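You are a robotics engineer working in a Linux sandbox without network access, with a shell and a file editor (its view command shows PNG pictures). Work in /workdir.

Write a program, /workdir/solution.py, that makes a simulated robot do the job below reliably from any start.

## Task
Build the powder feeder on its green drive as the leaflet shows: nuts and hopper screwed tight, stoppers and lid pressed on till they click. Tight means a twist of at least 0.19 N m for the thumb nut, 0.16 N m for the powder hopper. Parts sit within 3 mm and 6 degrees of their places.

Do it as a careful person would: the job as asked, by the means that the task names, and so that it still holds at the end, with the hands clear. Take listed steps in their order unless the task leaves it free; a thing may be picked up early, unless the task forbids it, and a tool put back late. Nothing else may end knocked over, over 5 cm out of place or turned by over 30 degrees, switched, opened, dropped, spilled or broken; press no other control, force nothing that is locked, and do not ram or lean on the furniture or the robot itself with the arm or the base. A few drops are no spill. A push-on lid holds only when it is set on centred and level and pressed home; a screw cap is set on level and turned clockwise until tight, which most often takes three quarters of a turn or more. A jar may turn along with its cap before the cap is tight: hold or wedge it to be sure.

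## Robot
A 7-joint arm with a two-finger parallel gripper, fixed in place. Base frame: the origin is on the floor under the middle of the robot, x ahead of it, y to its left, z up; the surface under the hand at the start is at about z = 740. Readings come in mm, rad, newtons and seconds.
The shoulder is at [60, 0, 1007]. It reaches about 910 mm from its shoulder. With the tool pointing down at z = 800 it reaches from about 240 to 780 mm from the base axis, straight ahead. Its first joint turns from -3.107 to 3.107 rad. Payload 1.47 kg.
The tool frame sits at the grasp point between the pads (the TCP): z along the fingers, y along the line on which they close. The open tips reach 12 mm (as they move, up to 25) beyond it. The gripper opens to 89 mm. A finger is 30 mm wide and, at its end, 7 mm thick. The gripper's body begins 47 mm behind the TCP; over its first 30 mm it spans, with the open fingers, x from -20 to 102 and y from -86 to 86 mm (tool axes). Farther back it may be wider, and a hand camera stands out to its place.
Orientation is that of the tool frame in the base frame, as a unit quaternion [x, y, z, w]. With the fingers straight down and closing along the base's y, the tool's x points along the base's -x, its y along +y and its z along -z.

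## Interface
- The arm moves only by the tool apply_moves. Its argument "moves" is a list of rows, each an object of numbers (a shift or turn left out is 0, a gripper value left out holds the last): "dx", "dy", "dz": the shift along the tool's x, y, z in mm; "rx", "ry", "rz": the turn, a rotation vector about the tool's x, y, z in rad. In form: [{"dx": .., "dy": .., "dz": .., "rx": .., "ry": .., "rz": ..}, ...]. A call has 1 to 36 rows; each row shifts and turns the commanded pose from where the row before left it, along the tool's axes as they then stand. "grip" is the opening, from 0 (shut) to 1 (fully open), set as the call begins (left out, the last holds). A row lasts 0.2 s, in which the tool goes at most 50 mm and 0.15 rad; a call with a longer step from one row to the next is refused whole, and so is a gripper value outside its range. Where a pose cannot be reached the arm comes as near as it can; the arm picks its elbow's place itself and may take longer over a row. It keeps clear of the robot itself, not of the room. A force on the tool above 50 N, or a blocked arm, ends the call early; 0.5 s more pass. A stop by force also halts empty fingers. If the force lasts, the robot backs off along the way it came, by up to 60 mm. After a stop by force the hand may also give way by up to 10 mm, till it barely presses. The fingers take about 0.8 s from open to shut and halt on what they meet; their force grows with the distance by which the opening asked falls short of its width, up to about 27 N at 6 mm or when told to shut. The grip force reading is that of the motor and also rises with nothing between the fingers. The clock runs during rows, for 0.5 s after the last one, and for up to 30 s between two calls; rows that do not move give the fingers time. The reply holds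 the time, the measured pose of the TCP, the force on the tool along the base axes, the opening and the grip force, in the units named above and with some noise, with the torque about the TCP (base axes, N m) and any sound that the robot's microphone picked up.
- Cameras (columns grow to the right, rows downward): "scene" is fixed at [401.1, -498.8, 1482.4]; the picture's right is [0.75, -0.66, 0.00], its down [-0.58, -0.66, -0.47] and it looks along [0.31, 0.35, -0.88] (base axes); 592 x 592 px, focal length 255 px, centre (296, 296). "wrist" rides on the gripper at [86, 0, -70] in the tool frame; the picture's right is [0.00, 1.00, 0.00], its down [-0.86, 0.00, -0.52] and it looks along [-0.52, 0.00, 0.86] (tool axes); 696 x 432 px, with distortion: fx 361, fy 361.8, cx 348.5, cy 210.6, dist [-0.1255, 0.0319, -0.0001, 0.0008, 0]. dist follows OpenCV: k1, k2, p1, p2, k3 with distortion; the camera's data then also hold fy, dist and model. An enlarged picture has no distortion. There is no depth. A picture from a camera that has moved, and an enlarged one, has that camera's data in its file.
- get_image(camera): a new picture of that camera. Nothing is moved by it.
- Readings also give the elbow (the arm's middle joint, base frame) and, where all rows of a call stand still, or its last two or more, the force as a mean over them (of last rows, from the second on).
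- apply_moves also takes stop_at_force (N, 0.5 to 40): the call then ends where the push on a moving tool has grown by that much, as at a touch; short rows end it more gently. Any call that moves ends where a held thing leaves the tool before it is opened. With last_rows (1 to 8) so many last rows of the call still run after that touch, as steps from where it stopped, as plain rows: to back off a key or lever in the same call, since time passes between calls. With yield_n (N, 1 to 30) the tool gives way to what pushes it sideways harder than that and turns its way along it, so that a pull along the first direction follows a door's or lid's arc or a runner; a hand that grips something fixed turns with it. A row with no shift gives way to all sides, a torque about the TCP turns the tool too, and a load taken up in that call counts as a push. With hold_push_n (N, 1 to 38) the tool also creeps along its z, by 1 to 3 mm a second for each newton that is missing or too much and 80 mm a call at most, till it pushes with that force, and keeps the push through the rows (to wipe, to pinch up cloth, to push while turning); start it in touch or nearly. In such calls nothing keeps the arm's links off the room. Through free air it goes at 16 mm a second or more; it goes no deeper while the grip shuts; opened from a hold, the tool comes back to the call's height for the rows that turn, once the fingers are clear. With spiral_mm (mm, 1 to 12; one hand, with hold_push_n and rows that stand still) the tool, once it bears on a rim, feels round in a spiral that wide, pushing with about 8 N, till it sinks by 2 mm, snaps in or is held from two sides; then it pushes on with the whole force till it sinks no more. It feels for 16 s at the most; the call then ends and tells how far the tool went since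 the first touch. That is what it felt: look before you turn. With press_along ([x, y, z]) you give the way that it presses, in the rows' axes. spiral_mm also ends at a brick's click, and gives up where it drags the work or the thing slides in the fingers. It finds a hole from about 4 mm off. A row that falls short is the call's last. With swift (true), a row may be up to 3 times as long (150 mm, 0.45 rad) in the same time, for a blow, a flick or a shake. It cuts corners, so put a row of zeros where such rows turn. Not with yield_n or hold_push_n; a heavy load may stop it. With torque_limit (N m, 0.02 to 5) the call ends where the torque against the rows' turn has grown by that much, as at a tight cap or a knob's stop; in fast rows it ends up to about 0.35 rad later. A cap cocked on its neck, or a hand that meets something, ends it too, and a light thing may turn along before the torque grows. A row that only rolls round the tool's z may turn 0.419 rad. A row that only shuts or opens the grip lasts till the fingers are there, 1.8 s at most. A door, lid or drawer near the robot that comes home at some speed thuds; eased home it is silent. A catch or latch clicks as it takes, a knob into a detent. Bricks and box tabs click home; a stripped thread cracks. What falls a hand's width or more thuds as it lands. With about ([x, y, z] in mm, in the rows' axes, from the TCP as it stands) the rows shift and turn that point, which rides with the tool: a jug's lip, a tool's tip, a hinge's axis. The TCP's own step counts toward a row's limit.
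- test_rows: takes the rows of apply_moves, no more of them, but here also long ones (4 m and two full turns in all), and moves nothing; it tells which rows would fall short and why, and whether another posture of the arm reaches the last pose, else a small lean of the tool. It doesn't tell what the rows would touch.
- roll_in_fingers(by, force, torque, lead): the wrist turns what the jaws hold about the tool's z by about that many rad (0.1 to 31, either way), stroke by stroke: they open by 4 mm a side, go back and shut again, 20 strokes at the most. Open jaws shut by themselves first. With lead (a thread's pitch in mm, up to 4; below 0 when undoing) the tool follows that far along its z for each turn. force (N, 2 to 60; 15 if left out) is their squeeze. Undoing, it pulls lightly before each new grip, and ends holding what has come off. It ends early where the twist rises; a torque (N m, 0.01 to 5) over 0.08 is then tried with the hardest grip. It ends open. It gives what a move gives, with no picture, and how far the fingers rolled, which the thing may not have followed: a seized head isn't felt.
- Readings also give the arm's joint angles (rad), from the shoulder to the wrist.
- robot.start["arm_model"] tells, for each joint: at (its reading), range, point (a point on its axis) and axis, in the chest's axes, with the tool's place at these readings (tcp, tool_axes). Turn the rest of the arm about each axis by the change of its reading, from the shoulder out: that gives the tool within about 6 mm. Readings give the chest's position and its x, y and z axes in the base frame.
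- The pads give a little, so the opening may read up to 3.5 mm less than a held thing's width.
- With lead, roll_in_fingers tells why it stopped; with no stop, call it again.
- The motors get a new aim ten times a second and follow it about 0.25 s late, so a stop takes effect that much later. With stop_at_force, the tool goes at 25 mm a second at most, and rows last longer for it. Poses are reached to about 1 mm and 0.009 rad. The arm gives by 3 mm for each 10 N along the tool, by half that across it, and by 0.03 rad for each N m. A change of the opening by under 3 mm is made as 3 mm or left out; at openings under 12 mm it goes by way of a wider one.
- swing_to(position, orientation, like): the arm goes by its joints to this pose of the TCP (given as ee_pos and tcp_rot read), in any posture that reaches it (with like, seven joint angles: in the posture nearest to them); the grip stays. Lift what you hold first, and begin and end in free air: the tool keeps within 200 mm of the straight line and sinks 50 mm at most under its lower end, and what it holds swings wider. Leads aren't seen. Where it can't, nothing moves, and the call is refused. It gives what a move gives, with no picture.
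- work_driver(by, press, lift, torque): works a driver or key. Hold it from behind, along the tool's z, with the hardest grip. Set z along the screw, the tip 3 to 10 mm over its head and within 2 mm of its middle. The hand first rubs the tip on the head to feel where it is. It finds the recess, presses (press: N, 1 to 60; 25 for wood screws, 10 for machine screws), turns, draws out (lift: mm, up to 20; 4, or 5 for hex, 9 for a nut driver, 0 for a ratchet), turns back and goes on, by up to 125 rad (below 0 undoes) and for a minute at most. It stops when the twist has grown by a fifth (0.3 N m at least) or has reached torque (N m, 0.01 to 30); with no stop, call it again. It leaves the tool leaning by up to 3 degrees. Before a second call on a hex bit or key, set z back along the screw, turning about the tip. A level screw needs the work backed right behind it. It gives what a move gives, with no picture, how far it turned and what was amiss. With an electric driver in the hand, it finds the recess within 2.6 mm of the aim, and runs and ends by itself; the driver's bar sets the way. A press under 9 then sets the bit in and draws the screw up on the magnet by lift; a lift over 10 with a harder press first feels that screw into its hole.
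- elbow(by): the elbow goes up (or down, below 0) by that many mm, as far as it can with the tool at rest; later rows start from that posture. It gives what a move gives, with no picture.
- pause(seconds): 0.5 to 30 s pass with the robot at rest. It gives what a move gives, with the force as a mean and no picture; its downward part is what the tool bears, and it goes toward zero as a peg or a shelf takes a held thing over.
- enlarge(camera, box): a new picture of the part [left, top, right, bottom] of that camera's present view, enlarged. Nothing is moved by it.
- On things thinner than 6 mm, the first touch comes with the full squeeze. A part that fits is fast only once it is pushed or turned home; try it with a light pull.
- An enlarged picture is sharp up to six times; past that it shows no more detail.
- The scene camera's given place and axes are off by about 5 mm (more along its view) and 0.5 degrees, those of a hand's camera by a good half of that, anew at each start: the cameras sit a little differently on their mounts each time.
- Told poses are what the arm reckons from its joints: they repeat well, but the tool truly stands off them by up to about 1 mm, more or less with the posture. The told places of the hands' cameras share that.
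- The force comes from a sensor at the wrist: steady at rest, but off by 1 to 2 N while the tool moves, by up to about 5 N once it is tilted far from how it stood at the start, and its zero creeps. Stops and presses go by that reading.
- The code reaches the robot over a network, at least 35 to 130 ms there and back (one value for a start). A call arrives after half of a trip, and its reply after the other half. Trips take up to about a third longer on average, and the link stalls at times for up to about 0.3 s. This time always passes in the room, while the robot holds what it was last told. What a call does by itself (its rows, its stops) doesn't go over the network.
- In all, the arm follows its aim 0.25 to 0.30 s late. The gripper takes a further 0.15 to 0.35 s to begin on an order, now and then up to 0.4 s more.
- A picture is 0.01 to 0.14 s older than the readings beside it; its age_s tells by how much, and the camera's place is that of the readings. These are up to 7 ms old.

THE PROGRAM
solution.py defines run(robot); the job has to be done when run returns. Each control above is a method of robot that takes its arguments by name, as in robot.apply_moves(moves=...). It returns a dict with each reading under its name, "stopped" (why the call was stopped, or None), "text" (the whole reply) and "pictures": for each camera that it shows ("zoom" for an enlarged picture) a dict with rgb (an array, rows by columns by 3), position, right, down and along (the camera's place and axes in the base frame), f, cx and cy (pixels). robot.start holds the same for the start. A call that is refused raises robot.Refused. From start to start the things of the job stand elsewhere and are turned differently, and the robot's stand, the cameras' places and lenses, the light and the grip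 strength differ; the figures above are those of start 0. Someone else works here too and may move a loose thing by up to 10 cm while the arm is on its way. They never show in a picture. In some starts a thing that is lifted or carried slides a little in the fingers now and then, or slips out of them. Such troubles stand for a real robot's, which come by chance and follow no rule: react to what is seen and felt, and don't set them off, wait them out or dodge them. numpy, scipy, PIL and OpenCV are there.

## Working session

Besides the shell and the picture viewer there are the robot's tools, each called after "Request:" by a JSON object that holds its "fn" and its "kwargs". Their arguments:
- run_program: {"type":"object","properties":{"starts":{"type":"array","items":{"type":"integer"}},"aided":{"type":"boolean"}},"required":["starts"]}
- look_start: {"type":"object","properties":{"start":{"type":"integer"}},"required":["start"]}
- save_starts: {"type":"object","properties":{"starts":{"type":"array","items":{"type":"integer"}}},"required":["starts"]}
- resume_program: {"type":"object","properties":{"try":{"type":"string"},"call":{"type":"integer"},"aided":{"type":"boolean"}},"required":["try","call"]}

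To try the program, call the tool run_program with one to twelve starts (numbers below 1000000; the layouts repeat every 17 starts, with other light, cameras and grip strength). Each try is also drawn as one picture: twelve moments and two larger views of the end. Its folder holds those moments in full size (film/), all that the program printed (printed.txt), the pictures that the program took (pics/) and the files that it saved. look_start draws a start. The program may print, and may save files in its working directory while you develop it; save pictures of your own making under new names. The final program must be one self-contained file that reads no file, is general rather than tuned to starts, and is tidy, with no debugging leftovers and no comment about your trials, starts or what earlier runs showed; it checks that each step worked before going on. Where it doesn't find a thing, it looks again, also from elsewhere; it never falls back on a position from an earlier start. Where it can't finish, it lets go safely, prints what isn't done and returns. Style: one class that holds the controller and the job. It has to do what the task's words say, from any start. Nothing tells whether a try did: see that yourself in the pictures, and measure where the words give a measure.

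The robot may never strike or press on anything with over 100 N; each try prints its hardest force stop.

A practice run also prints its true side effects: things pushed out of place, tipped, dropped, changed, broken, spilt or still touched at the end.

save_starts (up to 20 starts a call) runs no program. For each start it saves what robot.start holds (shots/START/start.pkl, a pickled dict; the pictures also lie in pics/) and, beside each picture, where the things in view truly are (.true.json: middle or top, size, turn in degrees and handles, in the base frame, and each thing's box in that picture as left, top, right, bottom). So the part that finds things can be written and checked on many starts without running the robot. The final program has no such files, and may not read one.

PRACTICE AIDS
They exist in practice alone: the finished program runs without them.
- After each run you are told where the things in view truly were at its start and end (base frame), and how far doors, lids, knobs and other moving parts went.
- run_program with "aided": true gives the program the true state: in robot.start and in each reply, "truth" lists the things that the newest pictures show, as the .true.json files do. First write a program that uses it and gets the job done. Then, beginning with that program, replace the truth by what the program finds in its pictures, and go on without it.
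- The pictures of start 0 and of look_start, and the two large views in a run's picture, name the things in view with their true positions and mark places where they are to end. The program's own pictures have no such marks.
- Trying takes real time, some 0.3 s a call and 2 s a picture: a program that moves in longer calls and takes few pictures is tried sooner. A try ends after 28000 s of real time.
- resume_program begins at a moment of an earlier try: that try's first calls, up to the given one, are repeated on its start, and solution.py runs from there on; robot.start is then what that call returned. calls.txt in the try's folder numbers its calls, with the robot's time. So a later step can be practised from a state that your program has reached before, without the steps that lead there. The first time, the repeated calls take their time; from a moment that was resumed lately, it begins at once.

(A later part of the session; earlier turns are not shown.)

```bash
cd /workdir && sed -n 1,520p dev/main.py
```

```text
"""Builds the powder feeder on its green drive, in the order of the leaflet.

Lengths are in mm. A pose is a 4 x 4 matrix; a part's frame has its origin in the
middle of its underside and z up along its axis.
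"""
from types import SimpleNamespace as Record

import cv2
import numpy as np
from scipy import ndimage
from scipy.optimize import least_squares
from scipy.spatial import KDTree
from scipy.spatial.transform import Rotation

UP = np.array([0.0, 0.0, 1.0])
BENCH = 740.0
LOOKOUT = BENCH + 330
WITHIN_REACH = ((380, 980), (-560, 560))
FULL_GAP = 88.8
FINGER_HALF_WIDTH = 15.5


# ---------------------------------------------------------------- geometry

def unit(v):
    return np.asarray(v, float) / (np.linalg.norm(v, axis=-1, keepdims=True) + 1e-12)


def shift(x=0.0, y=0.0, z=0.0):
    pose = np.eye(4)
    pose[:3, 3] = x, y, z
    return pose


def turn(x=0.0, y=0.0, z=0.0):
    """The pose that turns by a rotation vector, in degrees."""
    pose = np.eye(4)
    pose[:3, :3] = Rotation.from_rotvec([x, y, z], degrees=True).as_matrix()
    return pose


def nudge(six):
    return shift(*six[:3]) @ turn(*six[3:])


def apply(pose, points):
    return np.asarray(points, float) @ pose[:3, :3].T + pose[:3, 3]


def apply_each(poses, points):
    return points @ poses[:, :3, :3].transpose(0, 2, 1) + poses[:, None, :3, 3]


def inverse(pose):
    return np.linalg.inv(pose)


def heading_of(v):
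    return np.degrees(np.arctan2(v[1], v[0]))


def wrap(degrees):
    return (degrees + 180) % 360 - 180


def angle_between(a, b):
    return np.degrees(np.arccos(np.clip(unit(a) @ unit(b), -1, 1)))


def turn_between(a, b):
    return np.degrees(Rotation.from_matrix(a[:3, :3].T @ b[:3, :3]).magnitude())


def tilt_of(pose):
    return angle_between(pose[:3, 2], UP)


def downward(heading, lean=0.0):
    """Fingers down with the camera toward the heading, the tips leaning that way too."""
    return turn(z=heading) @ turn(y=-lean) @ turn(x=180)


def between(a, b, share):
    spin = Rotation.from_matrix(a[:3, :3].T @ b[:3, :3]).as_rotvec(degrees=True)
    pose = a @ turn(*(spin * share))
    pose[:3, 3] += share * (b[:3, 3] - a[:3, 3])
    return pose


def circle(x, y, radius, z, spacing=1.2):
    """Points and tangents of a level circle."""
    count = int(np.clip(2 * np.pi * radius / spacing, 16, 120))
    a = (np.arange(count) + 0.5) * 2 * np.pi / count
    c, s = np.cos(a), np.sin(a)
    return np.c_[x + radius * c, y + radius * s, np.full(count, z)], np.c_[-s, c, 0 * a]


def segment(a, b, spacing=1.5):
    """Points and tangents of a straight edge."""
    a, b = np.array(a, float), np.array(b, float)
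    count = int(np.clip(np.linalg.norm(b - a) / spacing, 2, 40))
    share = (np.arange(count)[:, None] + 0.5) / count
    return a + share * (b - a), np.tile(unit(b - a), (count, 1))


def rectangle(x0, x1, y0, y1, z, spacing=1.5):
    corners = [(x0, y0, z), (x1, y0, z), (x1, y1, z), (x0, y1, z)]
    return [segment(corners[i - 1], corners[i], spacing) for i in range(4)]


def plate(x0, x1, y0, y1, z):
    return [segment((x, y0, z), (x, y1, z), 4) for x in np.linspace(x0, x1, (x1 - x0) // 4)]


# ---------------------------------------------------------------- the parts

def shape(name, section, face, hold=None, marks=(), bulk=(), period=0, reversible=False):
    """A turned part.

    section: the (radius, height) corners of its cross-section.
    face: the height of its telling level face, then its coloured rings (colour, radii, x, y).
    hold: radius, lowest fingertip height and top of the band that the pads take.
    marks: further edges that show on it; bulk: further edges that stand in the way.
    period: the turn about its axis after which it looks the same again; 0 if it is round.
    reversible: whether it is the same either way up.
    """
    section = np.array(section, float)
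    solid = np.zeros((int(section[:, 1].max() * 10) + 3, int(section[:, 0].max() * 10) + 3), np.uint8)
    cv2.fillPoly(solid, [np.round(section * 10).astype(np.int32) + (0, 1)], 1)
    solid = ndimage.binary_erosion(solid, np.ones((3, 3)), border_value=1)
    shell = [edge[0] for edge in bulk]
    for a, b in zip(section, np.roll(section, -1, 0)):
        for radius, z in np.linspace(a, b, int(np.linalg.norm(b - a) / 10) + 1, endpoint=False):
            shell.append(circle(0, 0, radius, z, 6)[0])
    shell, (radius, height) = np.vstack(shell), section.max(0)
    return Record(name=name, face=face, section=section, solid=solid, hold=hold, period=period,
                  keyed=period >= 180, reversible=reversible, radius=radius, height=height,
                  edges=[circle(0, 0, r, z) for r, z in section if r > 0] + list(marks), shell=shell,
                  size=2 * np.linalg.norm(shell - height / 2 * UP, axis=1).max(),
                  stands=shell[shell[:, 2] < 1.5, 0].max() > height / 6, lies=height > shell[:, 0].max())


def washer_section(bore, radius):
    return [(bore, .5), (bore + .5, 0), (radius - .4, 0), (radius, .4),
            (radius, 3.6), (radius - .4, 4), (bore + .5, 4), (bore, 3.5)]


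def fin_edges():
    for angle in range(0, 360, 60):
        for y in (-1.55, 1.55):
            yield segment(*apply(turn(z=angle), [(5, y, 56.6), (21.4, y, 56.6)]), 2.5)


DRIVE_HEIGHT = 40.0
TRAY_HEIGHT, PEG_HEIGHT = 22.0, 8.0
PLATTER_TOP = 4.0
STUD_Y, STUD_TOP = 61.0, 54.0
COVER_THICKNESS = 8.0
NECK_X = 16.0
NUT_TORQUE, HOPPER_TORQUE = 0.19, 0.16
SHOE_HOLES = {'black': (-42, -17), 'white': (-42, 17)}
STOPPER_HOLES = {'red': (-53, -58), 'blue': (-53, 58)}
STUD_HOLES = [(-NECK_X, STUD_Y), (-NECK_X, -STUD_Y)]

DRIVE = shape(
    'drive', [(0, .5), (41, .5), (41, 1.8), (39.5, 4), (5, 4), (5, 22.1), (3.8, 23.6), (0, 23.6)],
    face=(2, ('metal', 8, 37, 0, 0), *[('green', 0, 12, x, y) for x in (-38, 38) for y in (-63, 63)]),
    marks=[circle(0, y, r, z, .4) for y in (STUD_Y, -STUD_Y) for r, z in ((2, STUD_TOP), (3, 52.5))],
    bulk=plate(-56, 56, -81, 81, 0)
    + [segment((0, y, 0), (0, y, STUD_TOP + 3), 4) for y in (STUD_Y, -STUD_Y)], period=180)
THRUST_WASHER = shape('white thrust washer', washer_section(5.3, 15.95),
                      face=(4, ('white', 7, 14, 0, 0)), hold=(16, -4, 4), reversible=True)
BRASS_WASHER = shape('brass washer', washer_section(3.4, 9),
                     face=(4, ('brass', 4, 8, 0, 0)), hold=(9, -4, 4), reversible=True)
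DISC = shape(
    'metering disc',
    [(5.35, 0), (37.3, 0), (37.3, 3.8), (36.5, 4.6), (9.6, 5.2), (9.6, 14.25), (9, 14.85), (5.35, 14.85)],
    face=(4, ('brass', 14, 34, 0, 0)), hold=(9.6, 6, 15.4))
RING = shape('chamber ring', [(41.6, .5), (49, .5), (49, 25.6), (42.5, 26), (41.7, 24.6)],
             face=(26, ('blue', 43, 48, 0, 0)), hold=(4.7, 15.5, 26), reversible=True)
COVER = shape(
    'chamber cover', [(8, 8), (15, 8), (15, 23), (14.1, 24), (8.8, 24), (8, 23.1)],
    face=(8, *[('metal', 0, 20, 10, y) for y in (-50, 50)],
          *[(colour, 3, 9, *at) for colour, at in STOPPER_HOLES.items()]),
    marks=rectangle(-67, 35, -76, 76, 8)
    + [circle(*at, 3.5, 8, .6) for at in STUD_HOLES]
    + [circle(*at, r, 8) for at in SHOE_HOLES.values() for r in (6.5, 12)]
    + [circle(*at, r, 8) for at in STOPPER_HOLES.values() for r in (3.5, 9)],
    bulk=plate(-67, 35, -76, 76, 8) + rectangle(-67, 35, -76, 76, 0, 6),
    hold=(15, 10, 24), period=360)
NUT = shape(
    'thumb nut',
    [(3.35, 0), (6.75, 0), (6.75, 7.45), (12.4, 7.45), (12.4, 16.6), (12, 17), (4.15, 17), (3.35, 16.2)],
    face=(17, ('metal', 5, 11, 0, 0)), hold=(12.5, 9.5, 17))
SHOES = {colour: shape(
    f'{colour} shoe', [(0, 0), (4.6, 0), (5.9, 1.3), (5.9, 19.6), (9, 19.6), (9, 34.4), (8.4, 35), (0, 35)],
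    face=(35, (colour, 0, 7, 0, 0)), hold=(9, 24, 35)) for colour in SHOE_HOLES}
STOPPERS = {colour: shape(
    f'{colour} stopper',
    [(0, 0), (1, 0), (2.9, 2), (2.9, 8.5), (4.5, 8.5), (4.5, 14.3), (6.9, 14.3), (6.9, 27.5), (6.4, 28), (0, 28)],
    face=(28, (colour, 0, 5, 0, 0)), hold=(7, 16, 28)) for colour in STOPPER_HOLES}
HOPPER = shape(
    'powder hopper',
    [(15.5, 0), (19.15, 0), (19.15, 18.55), (26.95, 36.75), (26.95, 49.4), (26.95, 79.3), (26.95, 96),
     (23.9, 96), (23.9, 37), (8, 16), (8, 14), (15.5, 14)],
    face=(96, ('metal', 0, 26, 0, 0)), hold=(27, 74, 96))
STIRRER = shape(
    'stirrer',
    [(0, 57), (2.9, 57), (2.9, 78.2), (5.9, 78.2), (5.9, 101.5), (5.4, 102), (0, 102)],
    face=(102, ('red', 0, 5, 0, 0)), marks=fin_edges(),
    bulk=[circle(0, 0, r, z, 6) for r, z in ((3, 0), (7, 6), (3, 20), (22, 34), (22, 45), (22, 57))],
    hold=(6, 86, 102), period=60)
LID = shape(
    'hopper lid', [(0, 1), (29.8, 1), (29.8, 13.2), (28.8, 14.2), (12, 14.2), (12, 33), (11, 34), (0, 34)],
    face=(14, ('black', 0, 27, 0, 0)), hold=(12, 18, 34))


# The plainest things come first: what stands where they do cannot be another part.
KIT = [DRIVE, COVER, RING, DISC, HOPPER, LID, STIRRER, THRUST_WASHER, SHOES['white'], *STOPPERS.values(),
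       BRASS_WASHER, BRASS_WASHER, NUT, NUT, SHOES['black']]


def middle_of(kind, pose):
    return apply(pose, (0, 0, kind.height / 2))


def on_its_side(kind, spot, heading):
    """The pose of a part that lies over a spot, with its top toward the heading."""
    return shift(*(spot + kind.radius * UP)) @ turn(z=heading) @ turn(y=90) @ shift(z=-kind.height / 2)


def is_seated(kind, pose, seat):
    turned = turn_between(pose, seat) if kind.keyed else tilt_of(pose)
    return turned < 5 and np.linalg.norm(middle_of(kind, pose) - middle_of(kind, seat)) < 2.5


def outline(kind, eye):
    """The edges of a part that show from the eye, as points and tangents in its frame."""
    edges = list(kind.edges)
    toward, away = np.arctan2(eye[1], eye[0]), np.hypot(eye[0], eye[1])
    for (r0, z0), (r1, z1) in zip(kind.section, np.roll(kind.section, -1, 0)):
        if z1 - z0 > 3:
            grazing = (r0 + (eye[2] - z0) * (r1 - r0) / (z1 - z0)) / max(away, 1e-6)
            for a in toward + np.arccos(grazing) * np.array([1, -1]) if abs(grazing) < 1 else ():
                c, s = np.cos(a), np.sin(a)
                edges.append(segment((r0 * c, r0 * s, z0), (r1 * c, r1 * s, z1), 1.0))
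    points, tangents = (np.vstack(column) for column in zip(*edges))
    steps = np.r_[0.2:2:0.2, 2:110:1.0]
    rays = points[:, None] + unit(eye - points)[:, None] * steps[:, None]
    rows = np.clip(np.round(rays[..., 2] * 10) + 1, 0, kind.solid.shape[0] - 1).astype(int)
    columns = np.minimum(np.hypot(rays[..., 0], rays[..., 1]) * 10 + .5, kind.solid.shape[1] - 1)
    shown = ~kind.solid[rows, columns.astype(int)].any(1)
    return points[shown], tangents[shown]


# ---------------------------------------------------------------- the hand

def tip_reach(gap):
    """How far the fingertips stand beyond the TCP."""
    return np.interp(gap, [0, 8, 26, 36, 53, 74, 88.8], [23.9, 24.4, 24.5, 23.8, 21.8, 17, 11.9])


def hand_boxes(gap):
    """The fingers and the gripper's body as boxes (low corner, high corner) in the tool frame."""
    g, tip = gap / 2, tip_reach(gap)
    finger = np.array([
        [(-16, g, tip - 42), (16, g + 8, tip + .3)],
        [(-10, g, tip - 42), (10, g + 14, tip - 9)],
        [(-15, g - 2, tip - 70), (15, g + 22, tip - 38)],
        [(-9, g + 10, tip - 95), (9, 57 + .35 * gap, tip - 52)]])
    other = np.sort(finger * (1, -1, 1), axis=1)
    body = np.array([
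        [(-26, -53, -150), (26, 53, -47)], [(-38, -50, -285), (38, 50, -95)],
        [(-58, -16, -122), (-30, 16, -84)], [(35, -6, -132), (80, 6, -88)],
        [(74, -15, -103), (111, 15, -65)]])
    return np.concatenate([finger, other, body])


def lowest_tip(pose, gap):
    """The lowest corner of the fingertips."""
    corners = apply(pose, [(x, y, tip_reach(gap)) for x in (-FINGER_HALF_WIDTH, FINGER_HALF_WIDTH)
                           for y in (-gap / 2 - 7, gap / 2 + 7)])
    return corners[:, 2].min()


def behind_fingers(view, points):
    """Which points the fingers hide from the hand camera."""
    to_tool = inverse(view.tool)
    eye = apply(to_tool, view.pose[:3, 3])
    rays = (apply(to_tool, points) - eye)[..., None, None, :]
    share = (hand_boxes(view.gap - 1.6)[:8] - eye) / np.where(np.abs(rays) < 1e-6, 1e-6, rays)
    enter, leave = share.min(-2).max(-1), share.max(-2).min(-1)
    return ((enter < leave) & (enter < 1) & (leave > 0)).any(-1)


# ---------------------------------------------------------------- pictures

def camera_pose(picture):
    pose = shift(*picture['position'])
    axes = np.array([picture['right'], picture['down'], picture['along']], float).T
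    pose[:3, :3] = Rotation.from_matrix(axes).as_matrix()
    return pose


def project(view, points):
    local = (np.asarray(points, float) - view.pose[:3, 3]) @ view.pose[:3, :3]
    depth = np.maximum(local[..., 2], 1)
    x, y = local[..., 0] / depth, local[..., 1] / depth
    if view.dist is not None:
        k1, k2, p1, p2 = view.dist[:4]
        r2 = x * x + y * y
        gain = 1 + k1 * r2 + k2 * r2 * r2
        x, y = (x * gain + 2 * p1 * x * y + p2 * (r2 + 2 * x * x),
                y * gain + p1 * (r2 + 2 * y * y) + 2 * p2 * x * y)
    return np.stack([view.cx + view.fx * x, view.cy + view.fy * y], -1)


def in_picture(view, pixels, margin=0):
    size = np.array(view.rgb.shape[1::-1])
    return ((pixels >= margin) & (pixels <= size - 1 - margin)).all(-1)


def sample(image, pixels):
    flat = pixels.reshape(-1, 2).astype(np.float32)
    padded = np.vstack([flat, np.zeros((-len(flat) % 1024, 2), np.float32)]).reshape(-1, 1024, 2)
    values = cv2.remap(image, padded, None, cv2.INTER_LINEAR, borderValue=0)
    return values.reshape(-1, *image.shape[2:])[:len(flat)].reshape(pixels.shape[:-1] + image.shape[2:])


def edge_strength(view, pixels, normals, blur):
    """How much more the picture changes along the normals than across them, against its grain."""
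    if blur not in view.slopes:
        image = np.sqrt(view.rgb.astype(np.float32) + 6)
        slopes = [ndimage.gaussian_filter(image, (blur, blur, 0), order=order)
                  for order in ((0, 1, 0), (1, 0, 0))]
        grain = 2.5 * np.median(np.abs(slopes[0][::3, ::3])) + 0.03 / blur
        view.slopes[blur] = np.concatenate(slopes, -1) / grain
    slopes = view.slopes[blur]
    gx, gy = sample(slopes[..., :3].copy(), pixels), sample(slopes[..., 3:].copy(), pixels)
    nx, ny = normals[..., :1], normals[..., 1:]
    along = np.sqrt(((gx * nx + gy * ny) ** 2).mean(-1))
    across = np.sqrt(((gx * ny - gy * nx) ** 2).mean(-1))
    return np.maximum(along - across, 0)


def shown_edges(view, kind, pose):
    """A part's visible edge points, with their pixels and their normals in the picture."""
    points, tangents = outline(kind, apply(inverse(pose), view.pose[:3, 3]))
    pixels = project(view, apply(pose, points))
    along = unit(project(view, apply(pose, points + 0.1 * tangents)) - pixels)
    keep = in_picture(view, pixels, 4) & ~behind_fingers(view, apply(pose, points))
    return points[keep], pixels[keep], along[keep][:, ::-1] * (1, -1)


def pixel_size(view, point):
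    return (np.asarray(point) - view.pose[:3, 3]) @ view.pose[:3, 2] / view.fx


def edge_scores(view, points, normals, trials, blur):
    """How well the picture bears out a part's edge points at each of the trial poses."""
    stride = len(points) // 250 + 1
    scores = []
    for batch in np.array_split(trials, len(trials) // 1500 + 1):
        pixels = project(view, apply_each(batch, points[::stride]))
        strength = edge_strength(view, pixels, normals[::stride], blur)
        scores.append((strength / (strength + 3)).mean(1))
    return np.concatenate(scores)


def search(view, kind, pose, shifts=(), turns=()):
    """Searches, coarse to fine, up to the given shifts and turns about the part's top, either way."""
    ranges = np.array([(*v, 0, 0, 0) for v in shifts] + [(0, 0, 0, *v) for v in turns], float)
    while True:
        points, pixels, normals = shown_edges(view, kind, pose)
        if len(points) < 20:
            return pose
        probes = project(view, apply_each(moved(kind, pose, ranges / 50), points))
        spans = 50 * np.percentile(np.abs(((probes - pixels) * normals).sum(-1)), 90, axis=1) + 1e-6
        step = 1.0
        while np.prod(2 * np.round(spans / step) + 1) > 4000:
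            step *= 1.15
        amounts = np.stack(np.meshgrid(*(steps_within(1, step / span) for span in spans)), -1)
        trials = moved(kind, pose, amounts.reshape(-1, len(spans)) @ ranges)
        blur = float(np.clip(2 ** np.round(np.log2(step * .75)), 1, 8))
        pose = trials[edge_scores(view, points, normals, trials, blur).argmax()]
        if step == 1:
            return pose
        ranges = ranges * np.minimum(1.6 * step / spans, 1)[:, None]


def moved(kind, pose, changes):
    """The poses that a part has after these shifts and turns about its top."""
    top = apply(pose, (0, 0, kind.height))
    spins = Rotation.from_rotvec(changes[:, 3:], degrees=True).as_matrix()
    poses = np.tile(np.eye(4), (len(changes), 1, 1))
    poses[:, :3, :3] = spins @ pose[:3, :3]
    poses[:, :3, 3] = top + changes[:, :3] + spins @ (pose[:3, 3] - top)
    return poses


def steps_within(limit, step):
    count = int(limit / step + 0.5)
    return np.arange(-count, count + 1) * step


def sight(view, kind, pose):
    """The direction in which the camera sees a part's top."""
    return unit(apply(pose, (0, 0, kind.height)) - view.pose[:3, 3])


def slide_search(view, kind, pose, radius, depth=0.0, spin=0.0):
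    return search(view, kind, pose, [(radius, 0, 0), (0, radius, 0), depth * sight(view, kind, pose)], [spin * UP])


def match_edges(view, kind, pose, reach):
    """Pairs each visible edge point with the nearest edge in the picture."""
    points, pixels, normals = shown_edges(view, kind, pose)
    if len(points) < 20:
        return Record(view=view, points=points[:0], pixels=pixels[:0], normals=normals[:0], count=20)
    offsets = np.arange(-reach, reach + 0.01, 0.25)
    strength = edge_strength(view, pixels[:, None] + offsets[:, None] * normals[:, None],
                             normals[:, None], 1.0)
    inner = strength[:, 1:-1]
    peaks = (inner >= strength[:, :-2]) & (inner > strength[:, 2:]) & (inner > 1.5)
    worth = np.where(peaks, np.sqrt(inner) / (1 + (2 * offsets[1:-1] / reach) ** 2), 0)
    found = peaks.any(1)
    pixels = pixels + offsets[1:-1][worth.argmax(1), None] * normals
    return Record(view=view, points=points[found], pixels=pixels[found], normals=normals[found],
                  count=len(points))


def misfit(match, pose):
    return ((project(match.view, apply(pose, match.points)) - match.pixels) * match.normals).sum(1)


def refine(views, kind, pose, freedom):
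    """Fits a pose to the edges in some views. Gives it with the share of edges that agree.

    freedom: how far the pose may be expected to be off, in mm along and degrees about the part's axes.
    """
    start, amount, freedom = pose, np.zeros(6), np.array(freedom, float)

    def misfits(pose):
        return np.concatenate([misfit(match, pose) for match in matches])

    for reach in (3.0, 2.0, 1.5):
        matches = [match_edges(view, kind, pose, reach) for view in views]
        if len(misfits(pose)) < 12:
            return start, 0.0
        amount = least_squares(lambda a: np.r_[misfits(start @ nudge(a * freedom)), a],
                               amount, loss='soft_l1', f_scale=0.5).x
        pose = start @ nudge(amount * freedom)
    return pose, (np.abs(misfits(pose)) < 1).sum() / sum(match.count for match in matches)


def shrunk(view, point, cell):
    """The view with coarser pixels, each that many mm wide at the point."""
    scale = min(pixel_size(view, point) / cell, 1)
    return Record(rgb=cv2.resize(view.rgb, None, fx=scale, fy=scale, interpolation=cv2.INTER_AREA),
                  fx=view.fx * scale, fy=view.fy * scale, cx=(view.cx + .5) * scale - .5,
                  cy=(view.cy + .5) * scale - .5, dist=view.dist, slopes={}, pose=view.pose, tool=view.tool,
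                  gap=view.gap)


def attitudes(kind, heading):
    """The ways in which a part may lie, about 12 degrees apart."""
    spins = heading + np.array((-8, 0, 8) if kind.keyed else np.arange(0, kind.period or 1, 20))
    for tilt in range(0, 37 if kind.keyed else 97 if kind.reversible else 181, 12):
        for a in np.linspace(0, 2 * np.pi, int(30 * np.sin(np.radians(tilt))) + 1, endpoint=False):
            for spin in spins:
                yield turn(tilt * np.cos(a), tilt * np.sin(a)) @ turn(z=spin)


def lie_of(views, kind, guess):
    """Tries every attitude of a part near a guessed pose. Gives the best pose with its share of edges."""
    middle, cell = middle_of(kind, guess), max(kind.size / 50, 0.5)
    levels = [[shrunk(view, middle, cell / finer) for view in views] for finer in (1, 2, 4)]
    steps = 1.5 * np.arange(-12, 13)
    offsets = np.stack(np.meshgrid(steps, steps), -1)[:, :, None]
    shifts = cell * np.stack(np.meshgrid(steps, steps, steps), -1).reshape(-1, 3)
    lookups = [(project(view, middle + shifts) - project(view, middle)) / 1.5 + 12 for view in levels[0]]
    found = []
    for attitude in attitudes(kind, heading_of(guess[:3, 0])):
        pose, scores = shift(*middle) @ attitude @ shift(z=-kind.height / 2), np.zeros(len(shifts))
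        for view, lookup in zip(levels[0], lookups):
            _, pixels, normals = shown_edges(view, kind, pose)
            stride = len(pixels) // 100 + 1
            if len(pixels) >= 20:
                strength = edge_strength(view, pixels[::stride] + offsets, normals[::stride], 1.0)
                scores += sample((strength / (strength + 3)).mean(-1).astype(np.float32), lookup)
        found.append((shift(*shifts[scores.argmax()]) @ pose, scores.max()))
    for count, level in zip((24, 12, 6), levels):
        found = [refine(level, kind, pose, (10, 10, 10, 10, 10, 10 if kind.period else 0))
                 for pose, _ in sorted(found, key=lambda fit: -fit[1])[:count]]
    return max(found, key=lambda fit: fit[1])


def meeting_point(eyes, points, trust=0.2):
    """The point nearest to the lines of sight from the eyes through the points, and its distance from them."""
    across = [np.eye(3) - np.outer(ray, ray) for ray in unit(np.array(points) - eyes)]
    rows = np.vstack(across + [trust * np.eye(3)])
    wanted = np.concatenate([a @ eye for a, eye in zip(across, eyes)] + [trust * np.mean(points, axis=0)])
    point = np.linalg.lstsq(rows, wanted, rcond=None)[0]
    return point, np.linalg.norm(rows @ point - wanted)


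# ---------------------------------------------------------------- finding things

CELL = 2.0
# Range of brightness, tint (red and blue over green) and its tolerance: logarithms, against the bench.
COLOURS = {
    'bench': ((-.5, .4), (0, 0), .06),
    'green': ((-.6, 0), (-.23, .01), .1),
    'tray': ((-.6, -.1), (.05, .15), .05),
    'metal': ((-.9, .9), (.12, .09), .06),
    'white': ((.25, .9), (.13, .05), .08),
    'black': ((-1.8, -.42), (.12, .1), .07),
    'brass': ((-.8, .6), (.33, -.65), .35),
    'red': ((-1.2, .1), (1, .03), .5),
    'blue': ((-1, .2), (-.2, .52), .25),
```

```bash
cd /workdir && sed -n 520,1020p dev/main.py
```

```text
    'blue': ((-1, .2), (-.2, .52), .25),
    'paper': ((0, .9), (.15, 0), .07)}


def hues(kind):
    return {'metal' if colour in ('white', 'black') else colour for colour, *_ in kind.face[1:]}


def level_grid(window, z, spacing=CELL):
    x, y = np.meshgrid(np.arange(*window[0], spacing), np.arange(*window[1], spacing), indexing='ij')
    return np.stack([x, y, np.full(x.shape, z)], -1)


def add_tones(view):
    """Adds the picture's colours against the bench's, and the mask of what the fingers leave clear."""
    clear = np.ones(view.rgb.shape[:2], np.uint8)
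    for box in hand_boxes(view.gap)[:8]:
        corners = np.stack(np.meshgrid(*box.T), -1).reshape(-1, 3)
        pixels = np.clip(project(view, apply(view.tool, corners)), -5000, 5000).astype(np.int32)
        cv2.fillConvexPoly(clear, cv2.convexHull(pixels), 0)
    view.clear = ndimage.binary_erosion(clear, iterations=10).astype(np.float32)
    tones = np.log(cv2.GaussianBlur(view.rgb.astype(np.float32), (0, 0), .7) + 8)
    pixels = project(view, level_grid(((420, 850), (-470, 350)), BENCH, 8))
    view.tones = tones - np.median(sample(tones, pixels[sample(view.clear, pixels) > .9]), axis=0)
    return view


def likeness(tones, colour):
    (dark, bright), (red, blue), tolerance = COLOURS[colour]
    r, g, b = np.moveaxis(tones, -1, 0)
    level = (r + g + b) / 3
    off = (((level - np.clip(level, dark, bright)) / .1) ** 2
           + ((r - g - red) ** 2 + (b - g - blue) ** 2) / tolerance ** 2)
    return 1 / (1 + off * off)


def laid_flat(views, grid):
    """Each view's tones on a level grid, with the cells that it sees."""
    for view in views:
        pixels = project(view, grid)
        seen = sample(view.clear, pixels) > .99
        if seen.any():
            yield sample(view.tones, pixels), seen


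def evidence(views, grid, colours):
    """Maps of some colours, and of the edges' doubled direction, as the views agree on them."""
    maps = np.zeros((len(colours) + 3, *grid.shape[:2]), np.float32)
    for tones, seen in laid_flat(views, grid):
        gx, gy = (cv2.Sobel(tones, -1, *order, scale=1 / 8) for order in ((0, 1), (1, 0)))
        xx, xy, yy = (np.einsum('ijk,ijk->ij', *pair) for pair in ((gx, gx), (gx, gy), (gy, gy)))
        power = xx + yy + .003
        maps += seen * np.array([*(likeness(tones, c) for c in colours), (xx - yy) / power, 2 * xy / power, seen])
    maps = maps[:-1] / (maps[-1] + .3)
    return dict(zip(colours, maps)), maps[-2:]


def face_score(kind, angle, colours, edges):
    """How well a part's face, turned by that angle, suits each cell of the maps."""
    height, *rings = kind.face
    half = int(np.linalg.norm(kind.shell[:, :2], axis=1).max() / CELL) + 2
    cells = apply(turn(z=-angle), level_grid([(-half * CELL, half * CELL + 1)] * 2, 0))
    score = 1.0
    for colour, inner, outer, x, y in rings:
        away = np.hypot(cells[..., 0] - x, cells[..., 1] - y)
        stencil = ((away >= inner) & (away <= outer)).astype(np.float32)
        score = score * np.maximum(correlate(colours[colour], stencil / stencil.sum()), 0) ** (1 / len(rings))
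    points, tangents = (apply(turn(z=angle), np.vstack(column)) for column in zip(*kind.edges))
    level = (np.abs(points[:, 2] - height) < 1.6) & (np.abs(tangents[:, 2]) < .1)
    doubled = 2 * np.arctan2(tangents[level, 1], tangents[level, 0])
    agreement = 0.0
    for field, weights in zip(edges, (-np.cos(doubled), -np.sin(doubled))):
        stencil = np.zeros(cells.shape[:2], np.float32)
        np.add.at(stencil, tuple((np.round(points[level, :2] / CELL).astype(int) + half).T), weights)
        agreement = agreement + correlate(field, stencil / level.sum())
    return score * np.maximum(agreement, 0)


def flank_score(kind, angle, colours, edges):
    """How well a part on its side, with its top toward that angle, suits each cell of the maps."""
    half = int(kind.size / 2 / CELL) + 3
    along, aside, _ = np.moveaxis(
        apply(turn(z=-angle), level_grid([(-half * CELL, half * CELL + 1)] * 2, 0)), -1, 0)
    widths = (kind.solid * np.arange(kind.solid.shape[1])).max(1) / 10
    width = np.interp(10 * (along + kind.height / 2), np.arange(len(widths)), widths, left=0, right=0)
    stencil = np.clip((width - np.abs(aside)) / CELL + .5, 0, width > 0).astype(np.float32)
    gx, gy = np.gradient(ndimage.gaussian_filter(stencil, .5))
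    agreement = (correlate(edges[0], gx * gx - gy * gy) + correlate(edges[1], 2 * gx * gy)) / (gx * gx + gy * gy).sum()
    return np.maximum(correlate(colours[kind.face[1][0]], stencil / stencil.sum()), 0) * np.maximum(agreement, 0)


def correlate(image, stencil):
    return cv2.filter2D(image, -1, stencil, borderType=cv2.BORDER_CONSTANT)


def sightings(views, kind, window, heights, lying=False):
    """The places in a window where a part seems to stand, or to lie, as (score, pose)."""
    found = []
    for z in heights:
        grid = level_grid(window, z + (kind.radius if lying else kind.face[0]))
        maps = evidence(views, grid, sorted({ring[0] for ring in kind.face[1:]}))
        for angle in (range(0, 360, 15) if lying
                      else np.arange(0, kind.period, 4) - kind.period / 2 if kind.keyed else (0,)):
            score = (flank_score if lying else face_score)(kind, angle, *maps)
            peaks = (score == cv2.dilate(score, np.ones((9, 9)))) & (score > max(.1, score.max() / 4))
            for peak, (x, y, _) in zip(score[peaks], grid[peaks]):
                found.append((peak, on_its_side(kind, (x, y, z), angle) if lying else shift(x, y, z) @ turn(z=angle)))
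    return found


def straight_run(points, least):
    """The longest straight run among some points on the bench, if it has that many of them.

    Gives the points along it and its normal, which points away from the robot.
    """
    if len(points) < least:
        return None
    angles = np.radians(np.arange(0, 360, .5))
    normals = np.c_[np.cos(angles), np.sin(angles), 0 * angles]
    strips = np.maximum(points @ normals.T // 8, 0).astype(int)
    votes = np.array([np.convolve(np.bincount(column, minlength=200), (1, 1))[2:200] for column in strips.T])
    best, strip = np.unravel_index(votes.argmax(), votes.shape)
    run = points[np.abs(points @ normals[best] - 8 * (strip + 2)) < 9]
    if len(run) < least:
        return None
    middle = run.mean(0)
    along = np.linalg.svd(run - middle, full_matrices=False)[2][0]
    reach = (run - middle) @ along
    normal = np.cross(along, UP)
    return middle + np.arange(reach.min() - 20, reach.max() + 20, 12)[:, None] * along, normal * np.sign(normal @ middle)


def surroundings(views):
    """Points of what bounds the work place: the neighbour's side of the yellow line, the leaflet and the wall."""
    bearings = np.radians(np.arange(-65, 65, .6))
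    rays = np.c_[np.cos(bearings), np.sin(bearings), 0 * bearings]
    grid = rays[:, None] * np.arange(350.0, 1120, 4)[:, None] + BENCH * UP
    flat = list(laid_flat(views, grid))
    seen = sum(mask for _, mask in flat)
    bench, paper, yellow = (sum(likeness(tones, colour) * mask for tones, mask in flat) / np.maximum(seen, 1)
                            for colour in ('bench', 'paper', 'brass'))
    patches, _ = ndimage.label(ndimage.binary_opening(bench > .4, np.ones((3, 3))))
    bench = (patches > 0) & (np.bincount(patches.ravel())[patches] > 1500)
    ends = {True: [], False: []}
    for ray in np.flatnonzero(bench.any(1)):
        last = np.flatnonzero(bench[ray])[-1]
        if (seen[ray, last:last + 9] > 0).sum() == 9:
            ends[bool(paper[ray, last + 1:last + 6].max() > .8)].append(grid[ray, last])
    sheets = [np.zeros((1, 3))]
    for points, least, start, slope, extent in (
            (grid[yellow > .5], 80, (15, 60), (1, 0), 200),
            (np.array(ends[True]), 15, (-4, 0), (.57, .82), 330),
            (np.array(ends[False]), 15, (-4, 0), (0, 1), 450)):
        run = straight_run(points, least)
        if run is not None:
            for outward, up in start + np.arange(0, extent, 12)[:, None] * slope:
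                sheets.append(run[0] + outward * run[1] + up * UP)
    return np.vstack(sheets)


# ---------------------------------------------------------------- controller and job

class FeederBuilder:
    """Drives the arm and builds the feeder."""

    def __init__(self, robot):
        self.robot = robot
        self.state = robot.start
        self.goal = self.tool()
        self.mount = np.zeros(6)
        self.lens = robot.start['pictures']['wrist']
        self.things = [Record(kind=kind, pose=None, last=np.zeros(3), fitted=False, upset=False, misses=[], failed=[])
                       for kind in KIT]
        self.drive = self.things[0]
        self.room = self.tray = self.cup = self.pegs = self.bare = np.zeros((1, 3))
        self.held = self.grip = self.seen = None
        self.clicked = False
        model = robot.start['arm_model']
        joints = np.array(model['point'], float)
        to_wrist = np.array(model['tool_axes']) @ (joints[4] - model['tcp'])
        self.shoulder = joints[1] + robot.start['chest position']
        self.wrist_back, self.wrist_aside = -to_wrist[2], np.hypot(*to_wrist[:2])
        self.stretch = np.linalg.norm(joints[3] - joints[1]) + np.linalg.norm(joints[4] - joints[3])
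        self.camera = inverse(self.tool()) @ camera_pose(self.lens)

    # ------------------------------------------------------------ moving

    def tool(self):
        pose = shift(*self.state['ee_pos'])
        pose[:3, :3] = Rotation.from_quat(self.state['tcp_rot']).as_matrix()
        return pose

    def gap(self):
        return self.state['finger_gap']

    def command(self, control, **arguments):
        self.state = getattr(self.robot, control)(**arguments)
        self.clicked |= 'heard: snap' in self.state['text'] or 'heard: click' in self.state['text']

    def check_hold(self):
        """Raises LookupError if the held part has left the fingers."""
        if self.held and self.gap() < 2 * self.held.kind.hold[0] - 3.8:
            thing, self.held, self.goal = self.held, None, self.tool()
            thing.pose, thing.upset = self.goal @ self.grip, True
            raise LookupError(f'the {thing.kind.name} slipped out of the fingers')

    def follow(self, poses, step=45.0, swivel=8.0, rest=0, **options):
        """Goes through the poses in straight lines. Tells whether the tool got to the last."""
        rows, aims, at = [], [], self.goal
        for pose in poses:
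            start = at
            count = int(max(np.linalg.norm((pose - start)[:3, 3]) / step, turn_between(start, pose) / swivel) + 0.999)
            for index in range(count):
                aim = between(start, pose, (index + 1) / count)
                change = inverse(at) @ aim
                values = np.r_[change[:3, 3], Rotation.from_matrix(change[:3, :3]).as_rotvec()]
                rows.append(dict(zip(('dx', 'dy', 'dz', 'rx', 'ry', 'rz'), values.tolist())))
                aims.append(aim)
                at = aim
        rows += [{'dz': 0.0}] * rest
        aims += [at] * rest
        for first in range(0, len(rows), 36):
            self.command('apply_moves', moves=rows[first:first + 36], **options)
            self.goal = aims[first:first + 36][-1]
            self.check_hold()
            if self.state['stopped'] or 'out of reach' in self.state['text']:
                self.goal = self.tool()
                return False
        return True

    def settle(self, pose, tolerance=0.5):
        """Goes to a pose in free air and trims what the arm's servos leave over."""
        self.follow([pose], step=20, rest=2)
        for _ in range(3):
            error = (pose - self.tool())[:3, 3]
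            if np.hypot(*error[:2]) < tolerance or self.state['stopped']:
                break
            self.follow([shift(*(error * (0.7, 0.7, 0))) @ self.goal], rest=2)

    def set_gap(self, gap):
        self.follow([], rest=4, grip=float(np.clip(gap / FULL_GAP, 0, 1)))

    def feel_down(self, distance, force, step=1.0):
        """Lowers the tool by up to that distance. Tells whether it touched something."""
        return not self.follow([shift(z=-distance) @ self.goal], step=step, stop_at_force=force)

    def bearing(self, point):
        return heading_of(np.asarray(point)[:2] - self.shoulder[:2])

    def wrist(self, pose):
        """Where the wrist's middle comes to lie for a pose of the tool."""
        back = apply(pose, (0, 0, -self.wrist_back))
        outward = back - self.shoulder
        return back - self.wrist_aside * unit(outward - (outward @ pose[:3, 2]) * pose[:3, 2])

    def slack(self, pose):
        """How much farther the arm could comfortably stretch at this pose."""
        return self.stretch - 9 - np.linalg.norm(self.wrist(pose) - self.shoulder)

    def drawn_in(self, pose):
        """The pose, moved level toward the shoulder as far as reach demands."""
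        while self.slack(pose) < 0:
            pose = shift(*(3 * unit((self.shoulder - pose[:3, 3]) * (1, 1, 0)))) @ pose
        return pose

    def obstacles(self, *ignored):
        shells = [apply(thing.pose, thing.kind.shell) for thing in self.things
                  if thing.pose is not None and thing is not self.held
                  and not any(thing is other for other in ignored)]
        return np.vstack(shells + [self.room, self.tray, self.cup, self.pegs])

    def clearance(self, pose, gap, points):
        """The least distance, up to 25, of the hand, wrist and forearm from the points and the bench."""
        boxes = hand_boxes(gap)
        local = apply(inverse(pose), points)
        local = local[((local > boxes.min((0, 1)) - 25) & (local < boxes.max((0, 1)) + 25)).all(1), None]
        beyond = np.maximum(boxes[:, 0] - local, local - boxes[:, 1])
        least = (np.linalg.norm(np.maximum(beyond, 0), axis=2) + np.minimum(beyond.max(2), 0)).min(initial=25)
        least = min(least, (boxes[8:] * pose[2, :3]).min(1).sum(1).min() + pose[2, 3] - BENCH)
        wrist = self.wrist(pose)
        for centre in (wrist, (wrist + apply(pose, (0, 0, 40 - self.wrist_back))) / 2,
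                       wrist + 70 * unit(self.shoulder + 120 * UP - wrist)):
            least = min(least, np.linalg.norm(points - centre, axis=1).min(initial=centre[2] - BENCH) - 58)
        return least

    def load_clearance(self, pose, points):
        """How high the held part passes over the points near it."""
        if self.held is None:
            return 100.0
        shell = apply(pose @ self.grip, self.held.kind.shell)
        low, high = shell.min(0) - 12, shell.max(0) + 12
        near = ((points > low) & (points < high))[:, :2].all(1)
        return shell[:, 2].min() - points[near, 2].max(initial=BENCH)

    def crossing(self, start, end):
        """Poses on a level way between two poses; the hand turns without passing its end stop."""
        turns = [wrap(heading_of(p[:3, 1]) + 90 - self.bearing(p[:3, 3])) + self.bearing(p[:3, 3])
                 for p in (start, end)]
        bare = [shift(*p[:3, 3]) @ turn(z=-a) @ shift(*-p[:3, 3]) @ p for p, a in zip((start, end), turns)]
        count = int(max(np.linalg.norm((end - start)[:3, 3]) / 40, abs(turns[1] - turns[0]) / 15)) + 1
        way = []
        for share in np.linspace(0, 1, count + 1):
            pose = between(*bare, share)
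            pose[:3, :3] = turn(z=np.interp(share, (0, 1), turns))[:3, :3] @ pose[:3, :3]
            way.append(pose)
        return way

    def travel(self, end, gap=None):
        """Goes to a pose in free air, passing over whatever stands in between."""
        self.goal = between(self.goal, self.tool(), 0.35)
        start, points = self.goal, self.obstacles()
        width = max(self.gap(), gap or 0)
        wanted = min([15.0] + [self.clearance(p, width, points) - 1 for p in (start, end)])
        over = min([15.0] + [self.load_clearance(p, points) - 1 for p in (start, end)])
        level = self.crossing(start, end)
        for height in np.arange(min(start[2, 3], end[2, 3]), 1200, 15):
            way = [self.drawn_in(shift(z=max(height - p[2, 3], 0)) @ p) for p in level]
            checks = way + [between(a, b, .5) for a, b in zip([start] + way, way + [end])]
            if all(self.clearance(p, width, points) > wanted and self.load_clearance(p, points) > over
                   for p in checks):
                break
        options = {} if gap is None else {'grip': gap / FULL_GAP}
        self.follow(way + [end], step=45 if self.held is None else 25, rest=3, **options)
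        if self.state['stopped']:
            self.follow([], rest=5)
            raise LookupError('the way was blocked')

    # ------------------------------------------------------------ looking

    def view_of(self, picture):
        """A hand camera's picture with its pose; the picture's own axes are finer than the tool's reading."""
        tool = self.tool()
        if picture is not self.lens:
            tool[:3, :3] = (camera_pose(picture) @ inverse(self.camera))[:3, :3]
        told = tool @ self.camera
        return Record(rgb=np.asarray(picture['rgb'], np.uint8), told=told, pose=told @ nudge(self.mount),
                      fx=picture['f'], fy=picture.get('fy', picture['f']), cx=picture['cx'],
                      cy=picture['cy'], dist=picture.get('dist'), slopes={}, tool=tool, gap=self.gap())

    def wide_view(self):
        return self.view_of(self.robot.get_image(camera='wrist')['pictures']['wrist'])

    def close_view(self, points, margin):
        """An enlarged picture of the points and a margin round them."""
        camera = self.view_of(self.lens)
        pixels = project(camera, points)
        border = margin / pixel_size(camera, points.mean(0))
        size = np.array(camera.rgb.shape[1::-1])
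        half = np.minimum(np.maximum(np.ptp(pixels, axis=0) / 2 + border, size / 12), size / 2)
        middle = np.clip((pixels.min(0) + pixels.max(0)) / 2, half, size - half)
        box = np.r_[middle - half, middle + half].astype(int).tolist()
        return self.view_of(self.robot.enlarge(camera='wrist', box=box)['pictures']['zoom'])

    def view_part(self, kind, pose, margin):
        return self.close_view(apply(pose, np.vstack([edge[0] for edge in kind.edges])), margin)

    def viewpoint(self, point, distance, heading=0.0, lean=0.0, below=0.0):
        """A free and reachable tool pose that has the point that far off, so many degrees below the picture's middle."""
        points = self.obstacles()
        for extra in range(0, 200, 20):
            seen = apply(self.camera @ turn(x=-below), (0, 0, distance + extra))
            for tilt in np.arange(lean, 56, 4):
                pose = shift(*point) @ downward(self.bearing(point) + heading, tilt) @ shift(*-seen)
                if self.slack(pose) > 0:
                    break
            pose = self.drawn_in(pose)
            if self.clearance(pose, FULL_GAP, points) > 15:
                break
        return pose

    def look_round(self, aside=0.0):
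        """Wide pictures of the whole work place, from six places high above it."""
        views = []
        for radius, lean, bearings in ((640, 42, (14, -9, -32)), (500, 25, (-34, -8, 18))):
            for bearing in bearings:
                self.travel(shift(*self.shoulder[:2]) @ turn(z=bearing + aside)
                            @ shift(radius, 0, LOOKOUT) @ downward(0, lean), FULL_GAP)
                views.append(add_tones(self.wide_view()))
        return views

    def is_free(self, thing, pose):
        """Tells whether a thing could be at this pose: on the own side of the bench, and not within another.

        One that was upset may lie on or in anything that it cannot be mistaken for.
        """
        base = np.r_[middle_of(thing.kind, pose)[:2], apply(pose, thing.kind.shell)[:, 2].min()]
        for other in self.things:
            if other.pose is not None and (hues(other.kind) & hues(thing.kind) or not thing.upset):
                local, shell = apply(inverse(other.pose), base), other.kind.shell[:, :2]
                if -45 < local[2] < other.kind.face[0] + (-4 if thing.upset else 30) and (
                        ((local[:2] > shell.min(0)) & (local[:2] < shell.max(0))).all() if other.kind.keyed
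                        else np.linalg.norm(local[:2]) < np.linalg.norm(shell, axis=1).max() + 3):
                    return False
        return np.linalg.norm((self.room - base)[:, :2], axis=1).min() > 10

    def likeliest(self, thing, views):
        """The pose at which the views show a thing best; one that was upset may lie anywhere, and anyhow."""
        kind = thing.kind
        heights = [DRIVE_HEIGHT] if kind is DRIVE else [0] if kind is COVER else np.arange(0, 33, 4)
        searches = [(WITHIN_REACH, heights)]
        if thing.upset:
            x, y = self.drive.pose[:2, 3]
            searches = [(WITHIN_REACH, np.arange(0, 41, 4)),
                        (((x - 110, x + 110), (y - 140, y + 140)), np.arange(44, 181 if kind is STIRRER else 105, 4))]
        found = []
        for window, heights in searches:
            for lying in (False, True) if thing.upset and kind.lies else (False,):
                for score, pose in sightings(views, kind, window, BENCH + np.array(heights), lying):
                    middle = middle_of(kind, pose)[:2]
                    misses = sum(np.linalg.norm(middle - miss[:2]) < 5 + kind.size / 4 for miss in thing.misses)
                    near = thing.upset and np.exp(-(np.linalg.norm(middle - thing.last[:2]) / 120) ** 2)
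                    found.append((score * 0.5 ** misses * (1 + near), pose))
        for score, pose in sorted(found, key=lambda sighting: -sighting[0]):
            if score > 0.12 and self.is_free(thing, pose):
                self.note('found', kind.name, pose[:3, 3], heading_of(pose[:3, 0]), tilt_of(pose), score)
                return pose
        return None

    def locate(self, views):
        """Finds all things that are still loose in the views, and the bare pegs of the tray."""
        loose = sorted((thing for thing in self.things if not thing.fitted), key=lambda thing: thing.upset)
        for thing in loose:
            if thing.pose is not None and not thing.misses:
                thing.last = middle_of(thing.kind, thing.pose)
            thing.pose = None
        for thing in loose:
            thing.pose = self.likeliest(thing, views)
        grid = level_grid(WITHIN_REACH, BENCH + TRAY_HEIGHT + PEG_HEIGHT)
        pegs = grid[evidence(views, grid, ['metal'])[0]['metal'] > .5]
        pegs = pegs[KDTree(self.tray[:, :2]).query(pegs[:, :2])[0] < 3]
        parts = [apply(thing.pose, thing.kind.shell) for thing in self.things if thing.pose is not None]
        self.pegs = pegs[KDTree(np.vstack(parts + [self.room])[:, :2]).query(pegs[:, :2])[0] > 6]

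    def survey(self):
        """Finds the drive, the parts and what bounds the work place, and calibrates the hand camera."""
        pose = shift(560, 0, LOOKOUT) @ downward(0, 10)
        self.command('swing_to', position=pose[:3, 3].tolist(), like=[0, 0, 0, 1.9, 0, 1.1, 0],
                     orientation=Rotation.from_matrix(pose[:3, :3]).as_quat().tolist())
        self.goal = self.tool()
        views = []
        for aside in (0, -6, 4):
            views += self.look_round(aside)
            self.room = surroundings(views)
            self.locate(views)
            if all(thing.pose is not None for thing in self.things):
                break
        if self.drive.pose is None:
            raise RuntimeError('the drive was not found')
        self.calibrate()
        self.drive.fitted = True
        for view in views:
            view.pose = view.told @ nudge(self.mount)
        self.room = surroundings(views)
        grid = level_grid(WITHIN_REACH, BENCH + TRAY_HEIGHT, 4)
        tray = ndimage.binary_opening(evidence(views, grid, ['tray'])[0]['tray'] > .5, np.ones((4, 4)))
        self.tray = np.vstack([self.tray, grid[ndimage.binary_fill_holes(ndimage.binary_closing(tray, iterations=4))]])
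        self.locate(views)
        for thing in self.things:
            if thing.kind is STIRRER and thing.pose is not None:
                self.cup = apply(thing.pose, circle(0, 0, 28, 41, 6)[0])
        grid = level_grid(WITHIN_REACH, BENCH, 10)
        self.bare = grid[ndimage.binary_erosion(evidence(views, grid, ['bench'])[0]['bench'] > .5, iterations=5)]

    def calibrate(self):
        """Finds how the camera truly sits on the hand, and the drive's exact pose, from views all round it."""
        drive, views, poses = self.drive, [], []
        for distance, heading, lean, below in (
                (230, 0, 20, -8), (260, 0, 0, -18), (175, 0, 0, 14), (190, 0, 40, 4), (200, -55, 0, -14),
                (170, -105, 0, 8), (200, 55, 0, -14), (170, 105, 0, 8)):
            self.travel(self.viewpoint(drive.pose[:3, 3] + 15 * UP, distance, heading, lean, below))
            view = self.view_part(DRIVE, drive.pose, 10)
            pose = slide_search(view, DRIVE, drive.pose, 12, depth=10)
            pose = slide_search(view, DRIVE, pose, 0.6, depth=1, spin=0 if views else 8)
            pose, share = refine([view], DRIVE, pose, (2, 2, 2, .3, .3, .3))
            self.note('cal', pose[:3, 3], heading_of(pose[:3, 0]), share)
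            if share > 0.4:
                drive.pose = drive.pose if views else shift(*pose[:3, 3]) @ turn(z=heading_of(pose[:3, 0]))
                views.append(view)
                poses.append(pose)
        if len(views) < 6:
            raise RuntimeError('the drive was not seen well enough')
        start, values = drive.pose, np.zeros(10)

        def errors(values):
            for view in views:
                view.pose = view.told @ nudge(values[:6])
            drive.pose = start @ shift(*values[6:9]) @ turn(z=values[9])
            return np.concatenate([misfit(match, drive.pose) for match in matches]
                                  + [values[:6] / (3, 3, 6, .4, .4, .4)])

        for reach in (1.5, 3.0, 2.0, 1.5):
            matches = [match_edges(view, DRIVE, pose, reach) for view, pose in zip(views, poses)]
            values = least_squares(errors, values, loss='soft_l1', f_scale=0.5).x
            errors(values)
            poses = [drive.pose] * len(views)
        self.mount = values[:6]
        self.note('mount', self.mount, drive.pose[:3, 3], heading_of(drive.pose[:3, 0]),
                  [np.sqrt((misfit(m, drive.pose) ** 2).mean()) for m in matches])

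    def note(self, *words):
        pass
```

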